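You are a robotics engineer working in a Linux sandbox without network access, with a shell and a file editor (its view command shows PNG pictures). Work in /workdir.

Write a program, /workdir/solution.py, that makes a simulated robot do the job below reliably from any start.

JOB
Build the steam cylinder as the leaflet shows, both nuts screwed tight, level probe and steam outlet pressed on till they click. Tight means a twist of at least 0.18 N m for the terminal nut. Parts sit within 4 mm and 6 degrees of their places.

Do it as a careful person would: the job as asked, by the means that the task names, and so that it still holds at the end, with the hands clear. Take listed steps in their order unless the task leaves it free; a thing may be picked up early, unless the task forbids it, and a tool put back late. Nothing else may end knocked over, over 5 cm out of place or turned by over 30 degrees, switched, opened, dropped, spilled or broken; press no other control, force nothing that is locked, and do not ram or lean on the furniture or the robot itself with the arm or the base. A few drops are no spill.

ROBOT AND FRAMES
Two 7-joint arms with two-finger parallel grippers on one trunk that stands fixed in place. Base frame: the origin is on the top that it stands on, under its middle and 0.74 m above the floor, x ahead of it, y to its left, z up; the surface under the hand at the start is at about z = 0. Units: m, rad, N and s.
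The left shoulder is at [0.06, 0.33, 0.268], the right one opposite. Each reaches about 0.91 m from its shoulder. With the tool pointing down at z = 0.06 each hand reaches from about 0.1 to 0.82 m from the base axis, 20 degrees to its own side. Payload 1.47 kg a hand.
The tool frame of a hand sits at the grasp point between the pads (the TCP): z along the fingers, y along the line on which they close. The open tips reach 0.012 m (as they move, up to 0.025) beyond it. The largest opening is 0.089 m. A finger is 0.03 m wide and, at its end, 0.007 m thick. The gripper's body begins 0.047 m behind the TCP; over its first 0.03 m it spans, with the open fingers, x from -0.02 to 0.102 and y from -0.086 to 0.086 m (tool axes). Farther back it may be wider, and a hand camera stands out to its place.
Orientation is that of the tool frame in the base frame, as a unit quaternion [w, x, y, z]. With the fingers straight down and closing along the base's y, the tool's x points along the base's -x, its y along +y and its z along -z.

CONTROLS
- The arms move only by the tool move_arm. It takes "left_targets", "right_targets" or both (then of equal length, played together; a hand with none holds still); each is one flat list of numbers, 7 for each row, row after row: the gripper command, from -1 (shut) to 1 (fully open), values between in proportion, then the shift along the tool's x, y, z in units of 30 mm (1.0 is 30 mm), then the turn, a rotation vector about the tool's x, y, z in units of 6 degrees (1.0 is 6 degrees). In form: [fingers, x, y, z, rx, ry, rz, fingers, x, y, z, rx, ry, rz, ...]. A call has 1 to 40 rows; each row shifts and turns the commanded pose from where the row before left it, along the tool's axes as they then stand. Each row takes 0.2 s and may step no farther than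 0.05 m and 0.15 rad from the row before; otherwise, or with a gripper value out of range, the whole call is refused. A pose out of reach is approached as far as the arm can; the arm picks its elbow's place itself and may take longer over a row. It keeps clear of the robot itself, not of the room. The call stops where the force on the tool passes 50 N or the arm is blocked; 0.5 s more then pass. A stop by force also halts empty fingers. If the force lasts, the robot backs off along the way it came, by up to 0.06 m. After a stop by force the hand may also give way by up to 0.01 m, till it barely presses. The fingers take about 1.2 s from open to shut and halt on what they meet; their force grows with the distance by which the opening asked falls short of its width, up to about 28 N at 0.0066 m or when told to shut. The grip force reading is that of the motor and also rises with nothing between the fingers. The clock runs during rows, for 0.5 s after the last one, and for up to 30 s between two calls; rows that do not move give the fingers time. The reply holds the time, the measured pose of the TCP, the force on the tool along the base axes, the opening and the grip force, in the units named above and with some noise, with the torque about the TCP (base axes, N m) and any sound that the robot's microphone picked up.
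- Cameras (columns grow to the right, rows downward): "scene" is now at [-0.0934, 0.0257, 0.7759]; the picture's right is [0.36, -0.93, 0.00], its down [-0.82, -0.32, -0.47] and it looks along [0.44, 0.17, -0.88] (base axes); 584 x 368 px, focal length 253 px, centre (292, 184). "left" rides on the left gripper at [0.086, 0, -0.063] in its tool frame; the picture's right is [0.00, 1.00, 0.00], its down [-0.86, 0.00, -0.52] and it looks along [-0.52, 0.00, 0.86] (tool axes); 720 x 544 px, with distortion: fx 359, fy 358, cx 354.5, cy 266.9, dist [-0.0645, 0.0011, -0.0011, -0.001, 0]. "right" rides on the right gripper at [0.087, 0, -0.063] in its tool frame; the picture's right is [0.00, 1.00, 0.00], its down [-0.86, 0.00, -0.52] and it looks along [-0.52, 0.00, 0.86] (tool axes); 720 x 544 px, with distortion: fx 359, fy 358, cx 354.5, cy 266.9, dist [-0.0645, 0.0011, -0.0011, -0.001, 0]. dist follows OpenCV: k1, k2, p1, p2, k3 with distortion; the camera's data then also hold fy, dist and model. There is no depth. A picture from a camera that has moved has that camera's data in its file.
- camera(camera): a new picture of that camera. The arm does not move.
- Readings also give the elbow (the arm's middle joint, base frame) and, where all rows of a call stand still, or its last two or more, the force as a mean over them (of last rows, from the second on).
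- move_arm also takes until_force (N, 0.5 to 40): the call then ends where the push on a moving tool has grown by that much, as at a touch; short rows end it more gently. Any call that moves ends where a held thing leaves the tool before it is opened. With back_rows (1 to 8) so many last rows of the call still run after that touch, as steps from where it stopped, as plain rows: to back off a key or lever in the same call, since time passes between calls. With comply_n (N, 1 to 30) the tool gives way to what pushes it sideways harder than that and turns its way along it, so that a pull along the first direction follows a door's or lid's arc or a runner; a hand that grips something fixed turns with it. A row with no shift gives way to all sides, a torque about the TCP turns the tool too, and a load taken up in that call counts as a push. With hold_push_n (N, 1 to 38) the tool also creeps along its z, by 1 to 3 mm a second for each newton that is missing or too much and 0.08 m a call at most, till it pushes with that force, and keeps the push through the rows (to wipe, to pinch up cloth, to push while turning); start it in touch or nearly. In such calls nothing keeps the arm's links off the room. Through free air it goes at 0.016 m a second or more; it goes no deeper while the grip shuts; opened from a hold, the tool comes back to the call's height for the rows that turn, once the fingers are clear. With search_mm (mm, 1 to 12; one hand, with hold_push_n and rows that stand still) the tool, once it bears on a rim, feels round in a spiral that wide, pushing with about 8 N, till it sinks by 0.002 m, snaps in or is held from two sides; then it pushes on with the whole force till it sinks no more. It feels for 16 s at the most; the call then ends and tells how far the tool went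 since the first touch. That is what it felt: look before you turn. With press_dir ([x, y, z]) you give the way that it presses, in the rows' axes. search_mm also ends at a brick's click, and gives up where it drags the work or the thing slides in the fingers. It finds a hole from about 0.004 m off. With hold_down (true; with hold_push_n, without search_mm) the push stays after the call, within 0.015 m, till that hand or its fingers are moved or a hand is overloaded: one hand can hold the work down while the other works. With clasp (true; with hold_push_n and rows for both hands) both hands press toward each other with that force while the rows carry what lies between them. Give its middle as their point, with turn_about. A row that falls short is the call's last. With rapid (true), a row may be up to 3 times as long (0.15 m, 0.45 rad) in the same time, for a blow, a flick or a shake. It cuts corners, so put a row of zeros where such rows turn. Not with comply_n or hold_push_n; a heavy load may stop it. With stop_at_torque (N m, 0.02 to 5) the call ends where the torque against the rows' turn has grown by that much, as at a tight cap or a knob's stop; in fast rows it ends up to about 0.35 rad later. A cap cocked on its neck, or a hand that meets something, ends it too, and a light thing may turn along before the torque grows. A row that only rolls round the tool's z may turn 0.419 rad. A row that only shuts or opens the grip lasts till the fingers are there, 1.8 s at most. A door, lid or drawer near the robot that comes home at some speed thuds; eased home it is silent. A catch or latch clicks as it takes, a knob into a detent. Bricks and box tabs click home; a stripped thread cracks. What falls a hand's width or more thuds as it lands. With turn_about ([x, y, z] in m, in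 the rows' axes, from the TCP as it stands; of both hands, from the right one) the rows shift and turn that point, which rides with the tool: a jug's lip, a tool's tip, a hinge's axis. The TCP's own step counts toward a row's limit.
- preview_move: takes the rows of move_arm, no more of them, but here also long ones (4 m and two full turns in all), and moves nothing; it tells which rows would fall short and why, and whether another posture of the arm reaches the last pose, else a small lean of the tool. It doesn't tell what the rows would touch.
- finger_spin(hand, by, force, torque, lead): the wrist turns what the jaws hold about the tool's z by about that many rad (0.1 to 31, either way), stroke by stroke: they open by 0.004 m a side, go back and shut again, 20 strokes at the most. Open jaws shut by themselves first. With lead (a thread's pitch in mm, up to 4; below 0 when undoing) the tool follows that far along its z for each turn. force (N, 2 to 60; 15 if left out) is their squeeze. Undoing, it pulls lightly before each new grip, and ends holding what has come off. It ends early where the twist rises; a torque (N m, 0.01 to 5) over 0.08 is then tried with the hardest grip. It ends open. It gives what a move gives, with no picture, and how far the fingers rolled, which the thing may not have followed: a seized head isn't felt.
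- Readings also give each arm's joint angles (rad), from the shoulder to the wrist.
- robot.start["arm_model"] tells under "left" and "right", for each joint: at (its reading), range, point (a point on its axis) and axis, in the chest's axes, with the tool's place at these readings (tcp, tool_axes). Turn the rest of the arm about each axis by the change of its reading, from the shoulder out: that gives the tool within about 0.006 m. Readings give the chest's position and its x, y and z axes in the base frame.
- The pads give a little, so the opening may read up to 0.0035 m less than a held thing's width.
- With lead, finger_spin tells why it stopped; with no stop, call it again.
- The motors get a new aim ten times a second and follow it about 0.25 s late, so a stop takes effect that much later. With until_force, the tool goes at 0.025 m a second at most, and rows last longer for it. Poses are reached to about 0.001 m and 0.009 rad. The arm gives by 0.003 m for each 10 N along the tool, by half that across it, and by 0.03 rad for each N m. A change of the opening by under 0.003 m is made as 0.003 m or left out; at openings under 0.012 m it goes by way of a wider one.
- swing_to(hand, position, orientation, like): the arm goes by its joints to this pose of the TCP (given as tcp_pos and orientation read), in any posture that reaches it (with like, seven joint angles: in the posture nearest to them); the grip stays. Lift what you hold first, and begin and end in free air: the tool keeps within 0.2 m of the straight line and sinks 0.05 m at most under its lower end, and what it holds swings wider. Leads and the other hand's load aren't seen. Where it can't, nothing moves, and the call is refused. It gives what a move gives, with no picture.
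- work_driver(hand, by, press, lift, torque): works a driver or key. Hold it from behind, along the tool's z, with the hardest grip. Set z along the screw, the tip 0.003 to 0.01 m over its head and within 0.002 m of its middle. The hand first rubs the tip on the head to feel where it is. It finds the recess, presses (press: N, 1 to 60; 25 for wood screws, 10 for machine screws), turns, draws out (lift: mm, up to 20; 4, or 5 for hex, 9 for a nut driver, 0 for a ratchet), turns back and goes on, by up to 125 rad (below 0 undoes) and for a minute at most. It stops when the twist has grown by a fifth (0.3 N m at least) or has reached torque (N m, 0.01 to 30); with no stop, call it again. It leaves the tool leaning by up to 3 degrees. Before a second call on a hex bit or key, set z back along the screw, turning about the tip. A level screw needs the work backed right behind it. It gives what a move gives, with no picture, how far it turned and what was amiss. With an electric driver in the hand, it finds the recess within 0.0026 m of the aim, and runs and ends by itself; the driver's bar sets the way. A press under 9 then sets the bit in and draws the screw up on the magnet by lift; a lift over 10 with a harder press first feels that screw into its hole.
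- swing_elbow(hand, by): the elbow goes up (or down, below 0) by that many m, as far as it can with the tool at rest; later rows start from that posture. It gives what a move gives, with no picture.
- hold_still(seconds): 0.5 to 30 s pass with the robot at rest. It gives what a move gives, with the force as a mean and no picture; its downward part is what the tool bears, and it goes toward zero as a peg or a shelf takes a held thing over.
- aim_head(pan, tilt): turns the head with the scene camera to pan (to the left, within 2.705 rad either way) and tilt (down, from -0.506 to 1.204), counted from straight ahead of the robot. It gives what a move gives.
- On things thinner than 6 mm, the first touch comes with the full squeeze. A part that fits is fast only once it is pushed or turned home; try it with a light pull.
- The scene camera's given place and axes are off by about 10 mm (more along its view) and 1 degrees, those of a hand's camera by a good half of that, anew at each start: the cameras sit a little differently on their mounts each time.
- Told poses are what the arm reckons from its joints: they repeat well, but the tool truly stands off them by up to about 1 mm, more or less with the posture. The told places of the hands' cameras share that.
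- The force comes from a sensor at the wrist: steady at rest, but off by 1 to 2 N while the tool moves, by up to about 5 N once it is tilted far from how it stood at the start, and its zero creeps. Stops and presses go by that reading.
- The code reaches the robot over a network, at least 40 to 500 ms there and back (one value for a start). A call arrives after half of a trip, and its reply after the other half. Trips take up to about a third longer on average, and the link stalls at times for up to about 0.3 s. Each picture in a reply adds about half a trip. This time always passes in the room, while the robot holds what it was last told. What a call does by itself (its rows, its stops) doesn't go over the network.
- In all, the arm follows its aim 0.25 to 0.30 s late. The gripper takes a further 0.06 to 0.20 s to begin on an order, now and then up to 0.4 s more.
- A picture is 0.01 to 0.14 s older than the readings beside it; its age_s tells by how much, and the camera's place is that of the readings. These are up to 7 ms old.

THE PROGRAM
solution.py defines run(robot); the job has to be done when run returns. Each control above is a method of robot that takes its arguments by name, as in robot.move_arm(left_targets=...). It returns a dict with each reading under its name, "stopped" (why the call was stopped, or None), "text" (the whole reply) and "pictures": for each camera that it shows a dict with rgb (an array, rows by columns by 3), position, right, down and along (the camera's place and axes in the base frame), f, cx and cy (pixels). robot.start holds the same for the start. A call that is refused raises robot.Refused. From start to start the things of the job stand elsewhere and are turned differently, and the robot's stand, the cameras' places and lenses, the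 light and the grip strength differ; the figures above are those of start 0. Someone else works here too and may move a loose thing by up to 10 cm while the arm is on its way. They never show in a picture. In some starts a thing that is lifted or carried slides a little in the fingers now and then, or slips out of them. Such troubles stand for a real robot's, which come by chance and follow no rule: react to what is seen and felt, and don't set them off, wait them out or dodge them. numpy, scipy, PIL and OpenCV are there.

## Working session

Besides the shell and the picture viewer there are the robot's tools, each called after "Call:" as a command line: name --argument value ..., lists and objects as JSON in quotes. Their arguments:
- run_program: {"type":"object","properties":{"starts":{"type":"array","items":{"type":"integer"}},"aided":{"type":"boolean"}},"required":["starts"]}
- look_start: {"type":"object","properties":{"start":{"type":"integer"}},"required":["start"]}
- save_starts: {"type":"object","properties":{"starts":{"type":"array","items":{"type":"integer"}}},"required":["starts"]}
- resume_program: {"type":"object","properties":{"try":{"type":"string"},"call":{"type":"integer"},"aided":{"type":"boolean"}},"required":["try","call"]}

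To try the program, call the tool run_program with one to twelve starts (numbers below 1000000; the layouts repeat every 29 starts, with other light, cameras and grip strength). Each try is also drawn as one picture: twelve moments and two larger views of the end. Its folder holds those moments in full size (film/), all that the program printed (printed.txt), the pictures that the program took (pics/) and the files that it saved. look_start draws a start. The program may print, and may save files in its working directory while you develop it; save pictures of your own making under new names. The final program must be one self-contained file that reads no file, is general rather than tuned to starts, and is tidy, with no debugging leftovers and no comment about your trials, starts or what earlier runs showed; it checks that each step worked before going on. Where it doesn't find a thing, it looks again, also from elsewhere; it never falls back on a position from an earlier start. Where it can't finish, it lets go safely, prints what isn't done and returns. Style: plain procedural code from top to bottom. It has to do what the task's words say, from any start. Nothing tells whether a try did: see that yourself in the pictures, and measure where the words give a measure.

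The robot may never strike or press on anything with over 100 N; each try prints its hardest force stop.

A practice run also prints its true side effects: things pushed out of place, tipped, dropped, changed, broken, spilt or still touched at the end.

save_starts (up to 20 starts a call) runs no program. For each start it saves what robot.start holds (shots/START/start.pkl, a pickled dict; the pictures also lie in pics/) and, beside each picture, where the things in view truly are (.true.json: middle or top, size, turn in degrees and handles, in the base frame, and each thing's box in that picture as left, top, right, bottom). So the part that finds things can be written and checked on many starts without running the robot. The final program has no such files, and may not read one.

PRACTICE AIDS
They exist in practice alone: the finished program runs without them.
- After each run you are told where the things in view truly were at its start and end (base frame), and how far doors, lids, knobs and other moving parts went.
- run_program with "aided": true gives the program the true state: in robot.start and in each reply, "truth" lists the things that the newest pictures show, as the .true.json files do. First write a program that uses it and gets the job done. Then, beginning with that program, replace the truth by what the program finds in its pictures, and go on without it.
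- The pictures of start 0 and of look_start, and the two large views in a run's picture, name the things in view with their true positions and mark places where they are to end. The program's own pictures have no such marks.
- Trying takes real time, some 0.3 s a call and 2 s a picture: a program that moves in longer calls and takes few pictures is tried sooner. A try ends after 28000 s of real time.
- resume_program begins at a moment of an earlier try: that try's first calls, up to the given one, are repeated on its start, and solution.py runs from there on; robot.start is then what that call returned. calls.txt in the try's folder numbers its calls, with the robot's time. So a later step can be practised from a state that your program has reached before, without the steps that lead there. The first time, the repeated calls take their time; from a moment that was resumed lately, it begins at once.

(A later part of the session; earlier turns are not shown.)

Call:
resume_program --try "039_start1065" --call 394 --aided true

```text
start 1065: the program ran to its end; ended at 988 s after 166 calls; force stops 0; side effects: none; picture: runs/040_start1065/film.png
truly, at the start (base frame, m): tall strainer middle [0.479, 0.154, 0.066], turned -97.0 degrees; electrode middle [0.43, 0.018, 0.092], turned -90.0 degrees; electrode middle [0.43, -0.047, 0.092], turned -90.0 degrees; spacer bar middle [0.225, 0.18, 0.027], turned -90.0 degrees; rim gasket middle [0.27, 0.37, 0.025], turned -90.0 degrees; cylinder lid middle [0.44, 0.37, 0.024], turned -90.0 degrees; sealing washer middle [0.32, 0.02, 0.024], turned -90.0 degrees; sealing washer middle [0.32, -0.04, 0.024], turned -90.0 degrees; terminal nut middle [0.275, -0.042, 0.019], turned -126.0 degrees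; terminal nut middle [0.318, -0.163, 0.019], turned -4.0 degrees; level probe middle [0.207, -0.169, 0.02], turned -7.0 degrees; steam outlet middle [0.239, -0.124, 0.027], turned -176.0 degrees; cylinder shell middle [0.355, 0.18, 0.081], turned -90.0 degrees; cylinder kit board middle [0.355, 0.18, 0.024], turned -90.0 degrees; cylinder leaflet middle [0.644, 0.402, 0.133], turned -90.0 degrees; blue work t-shirt middle [0.358, -0.358, 0.048], its own corners (two of the hem, then the upper outer ends) [[0.349, -0.265, 0.009], [0.377, -0.369, 0.006], [0.228, -0.278, 0.016], [0.417, -0.289, 0.005]], the middle of its top edge [0.325, -0.467, 0.009], 12% lying open
truly, at the end (base frame, m): tall strainer middle [0.355, 0.18, 0.078], turned -103.0 degrees; electrode middle [0.355, 0.231, 0.104], turned -90.0 degrees; electrode middle [0.355, 0.13, 0.104], turned 90.0 degrees; spacer bar middle [0.355, 0.181, 0.117], turned 90.0 degrees; rim gasket middle [0.27, 0.37, 0.025], turned -90.0 degrees; cylinder lid middle [0.44, 0.37, 0.024], turned -90.0 degrees; sealing washer middle [0.32, 0.02, 0.024], turned -90.0 degrees; sealing washer middle [0.32, -0.04, 0.024], turned -90.0 degrees; terminal nut middle [0.275, -0.042, 0.019], turned -126.0 degrees; terminal nut middle [0.318, -0.163, 0.019], turned -4.0 degrees; level probe middle [0.207, -0.169, 0.02], turned -7.0 degrees; steam outlet middle [0.239, -0.124, 0.027], turned -176.0 degrees; cylinder shell middle [0.355, 0.18, 0.081], turned -90.0 degrees; cylinder kit board middle [0.355, 0.18, 0.024], turned -90.0 degrees; blue work t-shirt middle [0.358, -0.358, 0.048], its own corners (two of the hem, then the upper outer ends) [[0.349, -0.265, 0.009], [0.377, -0.369, 0.006], [0.228, -0.278, 0.016], [0.417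, -0.289, 0.005]], the middle of its top edge [0.325, -0.467, 0.009], 12% lying open; white laundry tote middle [0.335, -0.366, 0.038], turned -180.0 degrees
done 4
```

```bash
cd /workdir && cut -c1-230 runs/040_start1065/log.txt | grep -v " lead\|review" | head -30
```

```text
 680.4    1 #0 STEP 2 electrode
 689.5    1 #6   seated v1,2 0.10 None
 733.2   16 #21   identify v7,8 0.64 electrode [412.7, -156.9, 19.2] t86.0 h-89 ERR [-1.3, -1.9, 0.2] true t86 y-89
 733.2   24 #21 stock 10 of 10 e[413, -175] t86 l[440, 369] t0 g[270, 369] t0 b[224, 179] t0 o[239, -132] t101 p[208, -155] t90 w[320, 18] t0 w[319, -42] t0 n[274, -44] t0 n[317, -165] t0
 750.9   25 #25   identify v9,10 0.64 electrode [412.6, -156.9, 18.8] t86.0 h-89 ERR [-1.4, -1.9, -0.2] true t86 y-89
 750.9   26 #25   grasp right y-89 l0 [413.2, -180.9, 39.3] w 0.013300000000000001 open 0.0273 pad [0.0, 0.0, 18.9]
 759.4   26 #28   follow v11 0.59 d [0.2, -1.7, 0.0] electrode [412.8, -158.7, 18.7] t86.0 h-89 ERR [-1.2, -3.7, -0.3] true t86 y-89
 765.0   26 #30   lay down at [405.3, -220.0, 13.2] t86
 779.3   26 #35   grip v12 0 d [-0.9, 0.0, -0.8] [6.0, -0.0, 0.4] w 0.0136 electrode [462.3, -162.8, 50.1] t85.8 h45 ERR [2.3, 2.2, 0.1] true t86 y45 PRIOR  [2.3, 2.2, 0.1] 
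 801.5   27 #44   identify v13,14 0.58 electrode [458.4, -166.8, 18.9] t86.0 h45 ERR [-0.6, -0.8, -0.1] true t86 y45
 801.5   27 #44   grasp right y45 l-45 [509.1, -115.9, 41.5] w 0.0057 open 0.0197 pad [-8.0, 0.0, 17.9]
 808.4   27 #47   follow v15 0.55 d [0.6, -0.4, 0.0] electrode [458.9, -167.1, 18.7] t86.1 h45 ERR [-0.1, -1.1, -0.3] true t86 y45
 830.2   28 #55   grip v16 0 d [-0.5, 0.0, -0.3] [0.0, 0.0, 0.0] w 0.0056 electrode [354.8, 129.0, 169.1] t0.2 h90 ERR [-0.2, -1.0, -0.9] true t1 y90 PRIOR  [-0.2, -1.0, -0.9] 
 839.8   28 #60   sink True dz -0.4 F [-0.9, -0.8, 3.1]
 858.0   28 #68   seated v17,18 0.44 dz 0.2 electrode [354.9, 126.0, 104.2] t0.6 h88 ERR [-0.1, -2.0, 0.2] true t2 y90
 858.0   28 #68 STEP 3 bar
 874.0   30 #75   identify v19,20 0.62 bar [225.4, 178.6, 27.9] t0.0 h0 ERR [0.4, -1.4, 0.9] true t0 y-90
 874.0   31 #75   grasp right y-90 l-30 [225.5, 121.7, 47.2] w 0.026 open 0.0400 pad [0.0, 0.0, 19.8]
 892.5   31 #82   follow v21 0.63 d [-1.2, -0.5, 0.0] bar [224.2, 178.1, 27.0] t0.0 h0 ERR [-0.8, -1.9, 0.0] true t0 y-90
 898.2   31 #84   lay down at [444.4, -181.0, 12.0] t0
 912.0   31 #89   grip v22 0.25 d [-0.1, 1.3, 0.2] [0.2, -0.0, -0.4] w 0.026 bar [443.9, -181.5, 52.4] t0.3 h1 ERR [-0.1, 2.5, 3.4] true t3 y90 PRIOR  [0.9, 2.3, 3.9] 
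 931.0   32 #98   identify v23,24 0.68 bar [444.4, -184.6, 17.8] t0.0 h-0 ERR [-0.6, -1.6, 0.8] true t0 y90
 931.0   32 #98   grasp right y-90 l0 [444.4, -184.6, 38.4] w 0.026 open 0.0400 pad [0.0, 0.0, 21.3]
 935.2   32 #101   follow v25 0.48 d [-0.1, -0.3, 0.0] bar [444.4, -184.8, 17.1] t0.1 h-0 ERR [-0.6, -1.8, 0.1] true t0 y90
 951.6   33 #109   grip v26 0.36 d [0.0, -0.8, 0.3] [0.0, -0.0, 0.1] w 0.026 bar [353.9, 178.4, 210.1] t0.1 h-180 ERR [-1.1, -1.6, 1.1] true t0 y90 PRIOR  [-0.3, -1.6, 2.5] 
 961.0   33 #114   sink True dz -2.9 F [0.0, 0.1, 0.1]
 963.7   33 #116   sink True dz -2.4 F [0.1, 0.2, 0.0]
 967.3   33 #118   sink True dz 0.2 F [0.3, 0.7, 4.2]
 987.9   33 #126   seated v27,28 0.65 dz 1.2 bar [354.9, 179.3, 118.2] t2.8 h0 ERR [-0.1, -1.7, 1.2] true t0 y90
 987.9   33 #126 PRINT done 4
```

```bash
cd /workdir; ls; wc -l src/*.py
```

```text
__pycache__
a.txt
a0.txt
allmock.sh
b.txt
b0.txt
build.py
cal.pkl
calL0.npy
cov.py
dev.py
dev2.py
devinj.py
devk.py
devres.py
e.tmp.py
e1.py
e2.py
e3.py
e4.py
e5.py
e6.py
e7.py
e8.py
e9.py
ed.py
final.py
fits_false.pkl
fits_true.pkl
gs.py
hang_031.230.pkl
hang_032.33.pkl
hang_032.39.pkl
hang_032.44.pkl
loader.py
loader_inj.py
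m1.pkl
m1.py
m2.pkl
m2.py
mc.py
mc2.py
meas.py
mkres.sh
mock.py
mont.py
o.png
odd.pkl
off.py
pics
reg.pkl
reg.py
runs
shots
solution.py
src
src_021
src_023
src_026
src_027
src_028
src_029
src_031
src_033
src_037
st.pkl
st.txt
st30.pkl
st33.pkl
st36.pkl
st39.pkl
st40.pkl
st44.pkl
st45.pkl
st54.pkl
start0
t1.py
t10.py
t11.py
t12.py
t13.py
t14.py
t2.py
t20.py
t21.out
t21.py
t22.py
t23.py
t24.py
t25.py
t26.py
t27.py
t28.py
t29.py
t3.py
t30.py
t31.py
t32.py
t33.py
t34.py
t35.py
t36.py
t37.py
t38.py
t39.py
t4.py
t40.py
t41.py
t42.py
t43.py
t44.py
t45.py
t46.py
t47.py
t48.pkl
t48.py
t49.py
t5.py
t50.py
t51.py
t52.py
t53.py
t54.py
t55.py
t56.py
t57.py
t58.py
t59.py
t6.py
t60.py
t61.py
t62.py
t63.py
t64.py
t65.py
t66.py
t67.py
t68.py
t69.py
t7.py
t70.py
t71.py
t72.py
t73.py
t74.py
t75.py
t76.py
t77.py
t78.py
t79.py
t8.py
t80.py
t81.py
t82.py
t83.py
t8h.py
t9.py
t_ik.py
tab.py
v
   97 src/a_head.py
  154 src/b_motion.py
  107 src/c_solids.py
   90 src/d_kit.py
  158 src/e_vision.py
  290 src/f_find.py
  281 src/g_plan.py
  247 src/h_move.py
  143 src/i_handle.py
  226 src/j_build.py
 1793 total
```

```bash
cd /workdir; cat src/a_head.py src/b_motion.py src/c_solids.py src/d_kit.py
```

```text
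"""Builds the steam cylinder from its kit, in the order of the leaflet.

Lengths are in metres and poses are 4 x 4 matrices in the base frame. Every part is
described by a few tubes and boxes; these serve both to measure its pose from the
edges in the hand cameras' pictures and to keep the grippers clear of it.
"""
from contextlib import suppress
from functools import lru_cache
from itertools import accumulate, islice, product, takewhile

import cv2
import numpy as np
from scipy.ndimage import map_coordinates
from scipy.spatial import KDTree
from scipy.spatial.transform import Rotation

HANDS = ("left", "right")
UP = np.array([0.0, 0.0, 1.0])
FULL_OPENING = 0.0889

ROBOT = {}    # the robot, its arm model and its newest readings
AIM = {}      # commanded pose of each hand
OPENING = {}  # commanded opening of each hand
CLICKS = []   # when the microphone heard something snap home


class Trouble(Exception):
    """A step did not go as planned."""


# ---------------------------------------------------------------- poses

def shift(x=0.0, y=0.0, z=0.0):
    pose = np.eye(4)
    pose[:3, 3] = x, y, z
    return pose


def turn(vector):
    pose = np.eye(4)
    pose[:3, :3] = cv2.Rodrigues(np.array(vector, float))[0]
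    return pose


def nudge(values):
    """The pose for three shifts and three turns, or a pose for each row of such values."""
    values = np.array(values, float)
    pose = np.tile(np.eye(4), values.shape[:-1] + (1, 1))
    pose[..., :3, :3], pose[..., :3, 3] = Rotation.from_rotvec(values[..., 3:6]).as_matrix(), values[..., :3]
    return pose


def about_z(degrees):
    return turn([0, 0, np.radians(degrees)])


def about_y(degrees):
    return turn([0, np.radians(degrees), 0])


def turn_vector(matrix):
    return cv2.Rodrigues(matrix[:3, :3])[0].ravel()


def inverse(pose):
    return np.linalg.inv(pose)


def apply(pose, points):
    return (pose[:3, :3] @ np.transpose(points)).T + pose[:3, 3]


def unit(vectors):
    return vectors / np.maximum(np.linalg.norm(vectors, axis=-1, keepdims=True), 1e-12)


def heading(vector):
    return np.degrees(np.arctan2(vector[1], vector[0]))


def tilt(pose):
    return np.degrees(np.arccos(np.clip(pose[2, 2], -1, 1)))


def wrapped(degrees, period=360):
    return (degrees + period / 2) % period - period / 2


def is_near(pose, other, distance, degrees):
    return (np.linalg.norm(pose[:3, 3] - other[:3, 3]) < distance
            and np.linalg.norm(turn_vector(inverse(pose) @ other)) < np.radians(degrees))


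def hand_pose(point, yaw, lean=0.0):
    """Fingers down at point, the camera looking towards yaw; lean swings the fingers that way."""
    return shift(*point) @ about_z(yaw) @ about_y(180 - lean)


# ---------------------------------------------------------------- arms

def call(control, **arguments):
    reply = getattr(ROBOT["robot"], control)(**arguments)
    ROBOT["now"].update(reply)
    if any(line.startswith("heard") and "snap" in line for line in reply["text"].splitlines()):
        CLICKS.append(reply["time_s"])
    return reply


def other_hand(hand):
    return HANDS[1 - HANDS.index(hand)]


def reading(hand, name):
    return ROBOT["now"][hand + "_" + name]


def tool_pose(hand):
    w, x, y, z = reading(hand, "orientation")
    pose = shift(*reading(hand, "tcp_pos"))
    pose[:3, :3] = Rotation.from_quat([x, y, z, w]).as_matrix()
    return pose


def arm_model(told):
    """The arm in the base frame, with each joint as a twist matrix."""
    model = {key: np.array(value, float) for key, value in told.items()}
    model["point"] += ROBOT["now"]["chest position"]
    model["tool"] = shift(*(model["tcp"] + ROBOT["now"]["chest position"]))
    model["tool"][:3, :3] = model["tool_axes"].T
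    model["twists"] = np.zeros((7, 4, 4))
    model["twists"][:, :3, :3] = np.cross(np.eye(3), model["axis"][:, None])
    model["twists"][:, :3, 3] = np.cross(model["point"], model["axis"])
    return model


def arm_chain(model, joints):
    """For each link the pose that takes it from where the model has it to where these angles put it."""
    change, twists = (joints - model["at"])[:, None, None], model["twists"]
    steps = np.eye(4) + np.sin(change) * twists + (1 - np.cos(change)) * twists @ twists
    return np.array(list(accumulate(steps, np.matmul)))


def solve_arm(model, goal, elbow):
    """Joint angles that put the tool at goal with the third joint at elbow, or None."""
    outward = apply(goal, [0, 0, -0.2]) - model["point"][0]
    joints = np.array([np.radians(heading(outward)) * model["axis"][0, 2], 0.2, elbow, 1.6, 0, 1.3, 0])
    moving = [0, 1, 3, 4, 5, 6]
    for count in range(20):
        links = arm_chain(model, joints)
        tool, twists = links[6] @ model["tool"], links @ model["twists"] @ inverse(links)
        axes = twists[:, [2, 0, 1], [1, 2, 0]]
        error = np.concatenate([goal[:3, 3] - tool[:3, 3], 0.3 * turn_vector(goal @ inverse(tool))])
        if count == 0:
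            joints[6] = error[3:] @ axes[6] / 0.3
        elif np.linalg.norm(error) < 3e-4:
            return wrapped(joints, 2 * np.pi)
        else:
            jacobian = np.hstack([(twists @ tool[:, 3])[:, :3], 0.3 * axes])[moving]
            step = np.linalg.solve(jacobian @ jacobian.T + 2e-5 * np.eye(6), jacobian @ error)
            joints[moving] += step * min(1, 0.5 / max(abs(step).max(), 1e-9))
    return None


def posture(hand, goal):
    """Joint angles that reach goal with the elbow up and well inside the limits, or None."""
    model = ROBOT["arms"][hand]
    for elbow in (0, 0.5, -0.5):
        joints = solve_arm(model, goal, elbow)
        if joints is None or joints[3] < 0.55:
            return None
        if (joints > model["range"][:, 0] + 0.08).all() and (joints < model["range"][:, 1] - 0.08).all() and joints[5] > 0.2:
            return joints
    return None


def poses_between(start, goal, step):
    """Poses along the straight way, both ends included, at most step apart."""
    travel, spin = goal[:3, 3] - start[:3, 3], turn_vector(inverse(start) @ goal)
    count = int(np.clip(np.ceil(max(np.linalg.norm(travel) / step, np.linalg.norm(spin) / 0.13)), 1, 40))
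    return [shift(*(travel * share)) @ start @ turn(spin * share) for share in np.linspace(0, 1, count + 1)]


def rows_to(hand, goal, step):
    """The arguments for move_arm that take the hand straight to goal."""
    poses, rows = poses_between(AIM[hand], goal, step), []
    for before, after in zip(poses, poses[1:]):
        change = inverse(before) @ after
        rows += [np.clip(2 * OPENING[hand] / FULL_OPENING - 1, -1, 1), *change[:3, 3] / 0.03, *turn_vector(change) / np.radians(6)]
    return {hand + "_targets": [float(value) for value in rows]}


def reachable(hand, goal):
    return "every row is in reach" in ROBOT["robot"].preview_move(**rows_to(hand, goal, 0.04))["text"]


def move(hand, goal, step=0.03, **options):
    """Moves in a straight line. With options, a stop is left for the caller to judge."""
    start = AIM[hand]
    reply = call("move_arm", **rows_to(hand, goal, step), **options)
    reached = tool_pose(hand)
    short = "out of reach" in reply["text"]
    if reply["stopped"] and "until_force" in options and not short:
        way = unit(goal[:3, 3] - start[:3, 3])
        AIM[hand] = shift(*(way * (way @ (reached[:3, 3] - goal[:3, 3])))) @ goal
    elif reply["stopped"] or short or "hold_push_n" in options:
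        AIM[hand] = reached
    else:
        AIM[hand] = goal
    if short or (reply["stopped"] and not options):
        raise Trouble("the %s hand was stopped: %s" % (hand, reply["stopped"] or "out of reach"))
    return reply


def settle(hand, goal, tip=(0, 0, 0)):
    """Trims away what the joints' friction leaves between the tool's point tip and its place at goal."""
    for _ in range(3):
        error = apply(goal, tip) - apply(tool_pose(hand), tip)
        if np.linalg.norm(error[:2]) < 0.0003:
            break
        move(hand, shift(*(0.7 * error[:2])) @ AIM[hand])


def jaws(hand, opening):
    OPENING[hand] = opening
    move(hand, AIM[hand])
    return reading(hand, "gripper_width")


def swing(hand, goal):
    """Goes by the joints to goal, through free air. False if the arm cannot take that pose."""
    joints = posture(hand, goal)
    if joints is None:
        return False
    x, y, z, w = Rotation.from_matrix(goal[:3, :3]).as_quat().tolist()
    try:
        reply = call("swing_to", hand=hand, position=goal[:3, 3].tolist(), orientation=[w, x, y, z],
                     like=joints.tolist())
    except ROBOT["robot"].Refused:
        return False
    AIM[hand] = tool_pose(hand) if reply["stopped"] else goal
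    if reply["stopped"]:
        raise Trouble("the %s hand was stopped: %s" % (hand, reply["stopped"]))
    return True


def connect(robot):
    ROBOT.update(robot=robot, now=dict(robot.start), arms={})
    for hand in HANDS:
        ROBOT["arms"][hand] = arm_model(robot.start["arm_model"][hand])
        AIM[hand] = tool_pose(hand)
        OPENING[hand] = reading(hand, "gripper_width")

# ---------------------------------------------------------------- solids

def tube(radius, bottom, top, hole=0, x=0, y=0, edges=True, name=None):
    """An upright tube, given in mm. Without edges it only hides and blocks."""
    return {"round": True, "edges": edges, "name": name, "centre": np.array([x, y, (bottom + top) / 2]) / 1000,
            "size": np.array([radius, radius, (top - bottom) / 2]) / 1000, "hole": hole / 1000}


def box(x0, x1, y0, y1, z0, z1, edges=True, name=None):
    """A box, given in mm."""
    low, high = np.array([x0, y0, z0]) / 1000, np.array([x1, y1, z1]) / 1000
    return {"round": False, "edges": edges, "name": name, "centre": (low + high) / 2, "size": abs(high - low) / 2}


def placed(solid, pose):
    """The solid moved to a pose that is upright and turned by a multiple of a right angle."""
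    return dict(solid, centre=apply(pose, solid["centre"]), size=abs(pose[:3, :3]).round() @ solid["size"])


def top_of(solid):
    return solid["centre"][2] + solid["size"][2]


def distance_to(solid, points):
    """Distance of points from a solid; below zero inside it."""
    local = points - solid["centre"]
    if solid["round"]:
        radial = np.hypot(local[:, 0], local[:, 1])
        side = radial - solid["size"][0]
        if solid["hole"]:
            side = np.maximum(side, solid["hole"] - radial)
        beyond = np.array([side, abs(local[:, 2]) - solid["size"][2]]).T
    else:
        beyond = abs(local) - solid["size"]
    return np.linalg.norm(np.maximum(beyond, 0), axis=1) + np.minimum(beyond.max(axis=1), 0)


def hidden_by(solid, points, eye):
    """Which of the points the solid hides from the eye."""
    local, ray = points - solid["centre"], eye - points + 1e-9
    size = solid["size"] - 0.00015
    near, far = (-size - local) / ray, (size - local) / ray
    first, last = np.maximum(np.minimum(near, far).max(axis=1), 0), np.minimum(np.maximum(near, far).min(axis=1), 1)
    if not solid["round"] or not (first < last).any():
        return first < last
    square = (ray[:, :2] ** 2).sum(axis=1)
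    middle = -(local[:, :2] * ray[:, :2]).sum(axis=1) / square
    miss = (local[:, :2] ** 2).sum(axis=1) / square - middle ** 2
    outer = np.sqrt(np.maximum(size[0] ** 2 / square - miss, 0))
    inner = np.sqrt(np.maximum((solid["hole"] + 0.00015) ** 2 / square - miss, 0)) * (solid["hole"] > 0)
    first, last = np.maximum(first, middle - outer), np.minimum(last, middle + outer)
    return (first < last) & ((first < middle - inner) | (last > middle + inner))


def edges_of(solid, spacing, eye=None):
    """Points along a solid's edges and their directions, with a tube's outline as seen from eye."""
    size, curves = solid["size"], []

    def line(middle, axis):
        count = int(np.clip(2 * size[axis] / spacing, 1, 60))
        direction = np.tile(np.eye(3)[axis], (count, 1))
        curves.append((middle + direction * size[axis] * ((2 * np.arange(count) + 1) / count - 1)[:, None], direction))

    if solid["round"]:
        for radius in filter(None, (size[0], solid["hole"])):
            angle = np.linspace(0, 2 * np.pi, int(np.clip(6.3 * radius / spacing, 8, 100)), endpoint=False)
            spoke = np.c_[np.cos(angle), np.sin(angle), 0 * angle]
            along = np.c_[-spoke[:, 1], spoke[:, 0], 0 * angle]
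            curves += [(radius * spoke + side * size[2] * UP, along) for side in (-1, 1)]
        if eye is None:
            angles = np.linspace(0, 2 * np.pi, int(np.clip(6.3 * size[0] / spacing, 4, 40)), endpoint=False)
        else:
            towards = eye - solid["centre"]
            spread = np.arccos(min(1, size[0] / max(np.hypot(*towards[:2]), 1e-9)))
            angles = np.radians(heading(towards)) + np.array([-spread, spread] if spread else [])
        for angle in angles:
            line(size[0] * np.array([np.cos(angle), np.sin(angle), 0]), 2)
    else:
        for axis in range(3):
            for signs in ((0, -1, -1), (0, -1, 1), (0, 1, -1), (0, 1, 1)):
                line(size * np.roll(signs, axis), axis)
    points, directions = map(np.vstack, zip(*curves))
    return points + solid["centre"], directions


def finger_reach(opening):
    """How far the fingertips stand beyond the TCP; they move on an arc."""
    return np.sqrt(0.055 ** 2 - (opening / 2 - 0.009) ** 2) - 0.03004


def fingers(opening, closing_to=None):
    """Both fingers in the tool's frame; with closing_to, the room that they sweep."""
    narrow = opening if closing_to is None else closing_to
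    inner, outer, tip = 500 * narrow, 500 * opening, 1000 * finger_reach(narrow)
    solids = []
    for side in (-1, 1):
        solids += [box(-15, 15, side * inner, side * (outer + 7), tip - 10, tip),
                   box(-15, 15, side * inner, side * (outer + 13), tip - 44, tip - 10),
                   box(-15, 15, side * (inner + 2), side * (outer + 26), tip - 56, tip - 44),
                   box(-15, 15, side * (inner + 2), side * (outer + 47), -92, tip - 56)]
    return solids


HAND_BODY = [box(-25, 25, -53, 53, -80, -44), box(-37, 37, -53, 53, -150, -80), box(-54, -30, -16, 16, -120, -78),
             box(66, 104, -16, 16, -98, -53), box(30, 66, -8, 8, -125, -78), tube(54, -178, -150), tube(42, -290, -178)]


# ---------------------------------------------------------------- the kit

BOARD_TOP, LID_TOP = 0.012, 0.148
ON_CYLINDER = 0.125  # a part with its middle above this lies on the cylinder

# Where the board's holders bear parts; these places are searched first.
HOLDERS = {"electrode": ((0.075, -0.162, 0.11), (0.075, -0.227, 0.11)),
           "washer": ((-0.035, -0.16, 0.024), (-0.035, -0.22, 0.024))}

# Solids in mm. The board and the shell count z from the table, each part from its own bottom.
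SOLIDS = {
    "board": [box(-170, 170, -420, 420, 0, 12), tube(11, 12, 48, x=-35, y=-290)]
    + [box(33, 117, y - 9.5, y + 9.5, 12, 50) for y in (-162, -227)]
    + [box(-164, -6, y - 5, y + 5, 12, 22) for y in (165, 215)]
    + [box(-146, -114, y - 4, y + 4, 12, 22) for y in (-30, 30)]
    + [tube(7, 12, 21, x=-35, y=y) for y in (-160, -220)]
    + [box(-80, 80, -80, 80, 12, 20, edges=False)],
    "shell": [tube(80.7, 133, 149, hole=76.1, name="rim"), tube(76.4, 131, 137.4, hole=68),
              tube(18.9, 24, 43.2, hole=15.7, name="socket"),
              box(-34.5, 34.5, 44.1, 56, 24, 53.5, name="slot"), box(-34.5, 34.5, -56, -44.1, 24, 53.5, name="slot"),
              tube(74, 12, 132, hole=67.5, edges=False), tube(68, 12, 24, edges=False)],
    "leaflet": [box(0, 1, -210, 210, 0, 297), box(1, 170, -210, 210, 0, 297, edges=False)],
    "strainer": [tube(15.1, 2.5, 85.5), tube(6.4, 85.5, 107, name="peg"), tube(13, 0, 2.5, edges=False)],
    "electrode": [tube(6.65, 78.5, 117.2, name="collar"), tube(2.85, 117.2, 159.4, name="stud"), box(-1.1, 1.1, -30, 30, 0, 86.4)],
    "bar": [box(-13, 13, -63, 63, 0, 10)] + [tube(9.4, 9.9, 10, y=y) for y in (-50, 0, 50)],
    "gasket": [tube(75.5, 0, 4.9, hole=68.8)],
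    "lid": [tube(75.6, 0, 5.6), tube(12, 5.6, 24, hole=8.8, name="boss"), tube(8.9, 5.6, 13.7, hole=4.8, x=-48, name="boss")]
    + [tube(10.8, 5.6, 19.6, hole=3.4, y=y) for y in (-50, 50)],
    "washer": [tube(12, 0, 4.7, hole=3.7)],
    "nut": [tube(12.8, 4, 14, hole=3.1), tube(7.4, 0, 4, hole=3.9)],
    "probe": [tube(8, 34.5, 55.8), tube(2.4, 0.3, 34.5)],
    "outlet": [tube(16.9, 15, 18.5, hole=8.5), tube(16.7, 0, 15, hole=13.2), tube(11.4, 18.5, 45.8, hole=8.5)],
}

PLATE_TOP = box(-1.1, 1.1, -30, 30, 86.3, 86.4)  # the upper edge of an electrode's plate

SYMMETRY = {"bar": 180, "electrode": 180, "lid": 360}  # the other parts are round
FLAT = ("bar", "gasket")                               # their two faces are alike

# Colours against the shell's white, as ranges of log(red / green), log(blue / green) and log(green).
COLOURS = {
    "strainer": [((-2.0, -0.22), (-2.0, -0.15), (-3.0, 0.3))],
    "plate": [((-0.1, 0.1), (-0.08, 0.2), (-2.8, 0.0))],
    "bar": [((0.35, 0.75), (-2.0, -0.33), (-1.3, 0.1))],
    "gasket": [((0.55, 2.0), (-0.45, 0.1), (-2.2, -0.3))],
    "lid": [((-0.07, 0.07), (-0.07, 0.07), (-0.36, 0.6))],
    "washer": [((-0.1, 0.12), (-0.08, 0.2), (-2.8, -0.55))],
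    "nut": [((0.05, 0.42), (-1.5, -0.5), (-2.0, 0.6)), ((-0.1, 0.42), (-1.5, -0.15), (0.1, 1.0))],
    "probe": [((0.05, 0.42), (-5.0, -0.75), (-1.6, 0.5))],
    "outlet": [((-0.4, -0.04), (0.03, 0.4), (-3.0, -0.4))],
}

# Inner and outer radius of the patch of colour that a part makes from above.
PATCHES = {"strainer": (0, 0.018), "plate": (0, 0.035), "bar": (0, 0.05), "gasket": (0.066, 0.078), "lid": (0, 0.072),
           "washer": (0, 0.012), "nut": (0, 0.012), "probe": (0, 0.01), "outlet": (0, 0.018)}
SPANS = {"strainer": 0.03, "electrode": 0.065, "bar": 0.02}  # how far the part's middle can be from the patch's

# How a part can lie, as tilt and the step in which to try headings; then the tilts it takes across an edge.
RESTS = {
    "strainer": (((0, 360), (90, 6)), ()),
    "electrode": (((86, 5),), ()),
    "bar": (((0, 5),), ()),
    "gasket": (((0, 360),), ()),
    "lid": (((0, 6),), ()),
    "washer": (((0, 360), (90, 15)), ()),
    "nut": (((0, 360), (180, 360), (90, 20)), ((62, 20), (118, 20), (25, 30), (155, 30))),
    "probe": (((90, 10),), ((77, 10), (103, 10))),
    "outlet": (((101, 12), (0, 360), (180, 360)), ((77, 12), (125, 12))),
}


# The leaflet's order: each part with the place of its bottom in the cylinder's frame, in mm, and its turn.
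STEPS = [("strainer", 0, 0, 24, 0), ("electrode", 0, 50, 24, 90), ("electrode", 0, -50, 24, 90), ("bar", 0, 0, 112, 0),
         ("gasket", 0, 0, 137, 0), ("lid", 0, 0, 142, 0), ("washer", 0, 50, 162, 0), ("washer", 0, -50, 162, 0),
         ("nut", 0, 50, 167, 0), ("nut", 0, -50, 167, 0), ("probe", -48, 0, 122, 0), ("outlet", 0, 0, 150, 0)]

# How high above its place a part is let go.
LET_GO = {"gasket": 0.0115, "nut": 0.006, "probe": 0.023, "outlet": 0.001}

# How high above its first guide a part is held for a last look, where it can slide far in the fingers.
HOVER = {"electrode": 0.036}

# What a part has to find on its way down, from the top.
GUIDES = {"strainer": ("socket",), "electrode": ("slot",), "bar": ("stud", "collar", "peg"), "gasket": ("rim",),
          "lid": ("stud", "rim"), "washer": ("stud",), "nut": ("stud",), "probe": ("boss",), "outlet": ("boss",)}

PINS = ("stud", "collar", "peg")  # these may lean

NUT_WIDTH, PITCH, TIGHT_TORQUE = 0.0256, 0.001, 0.25
```

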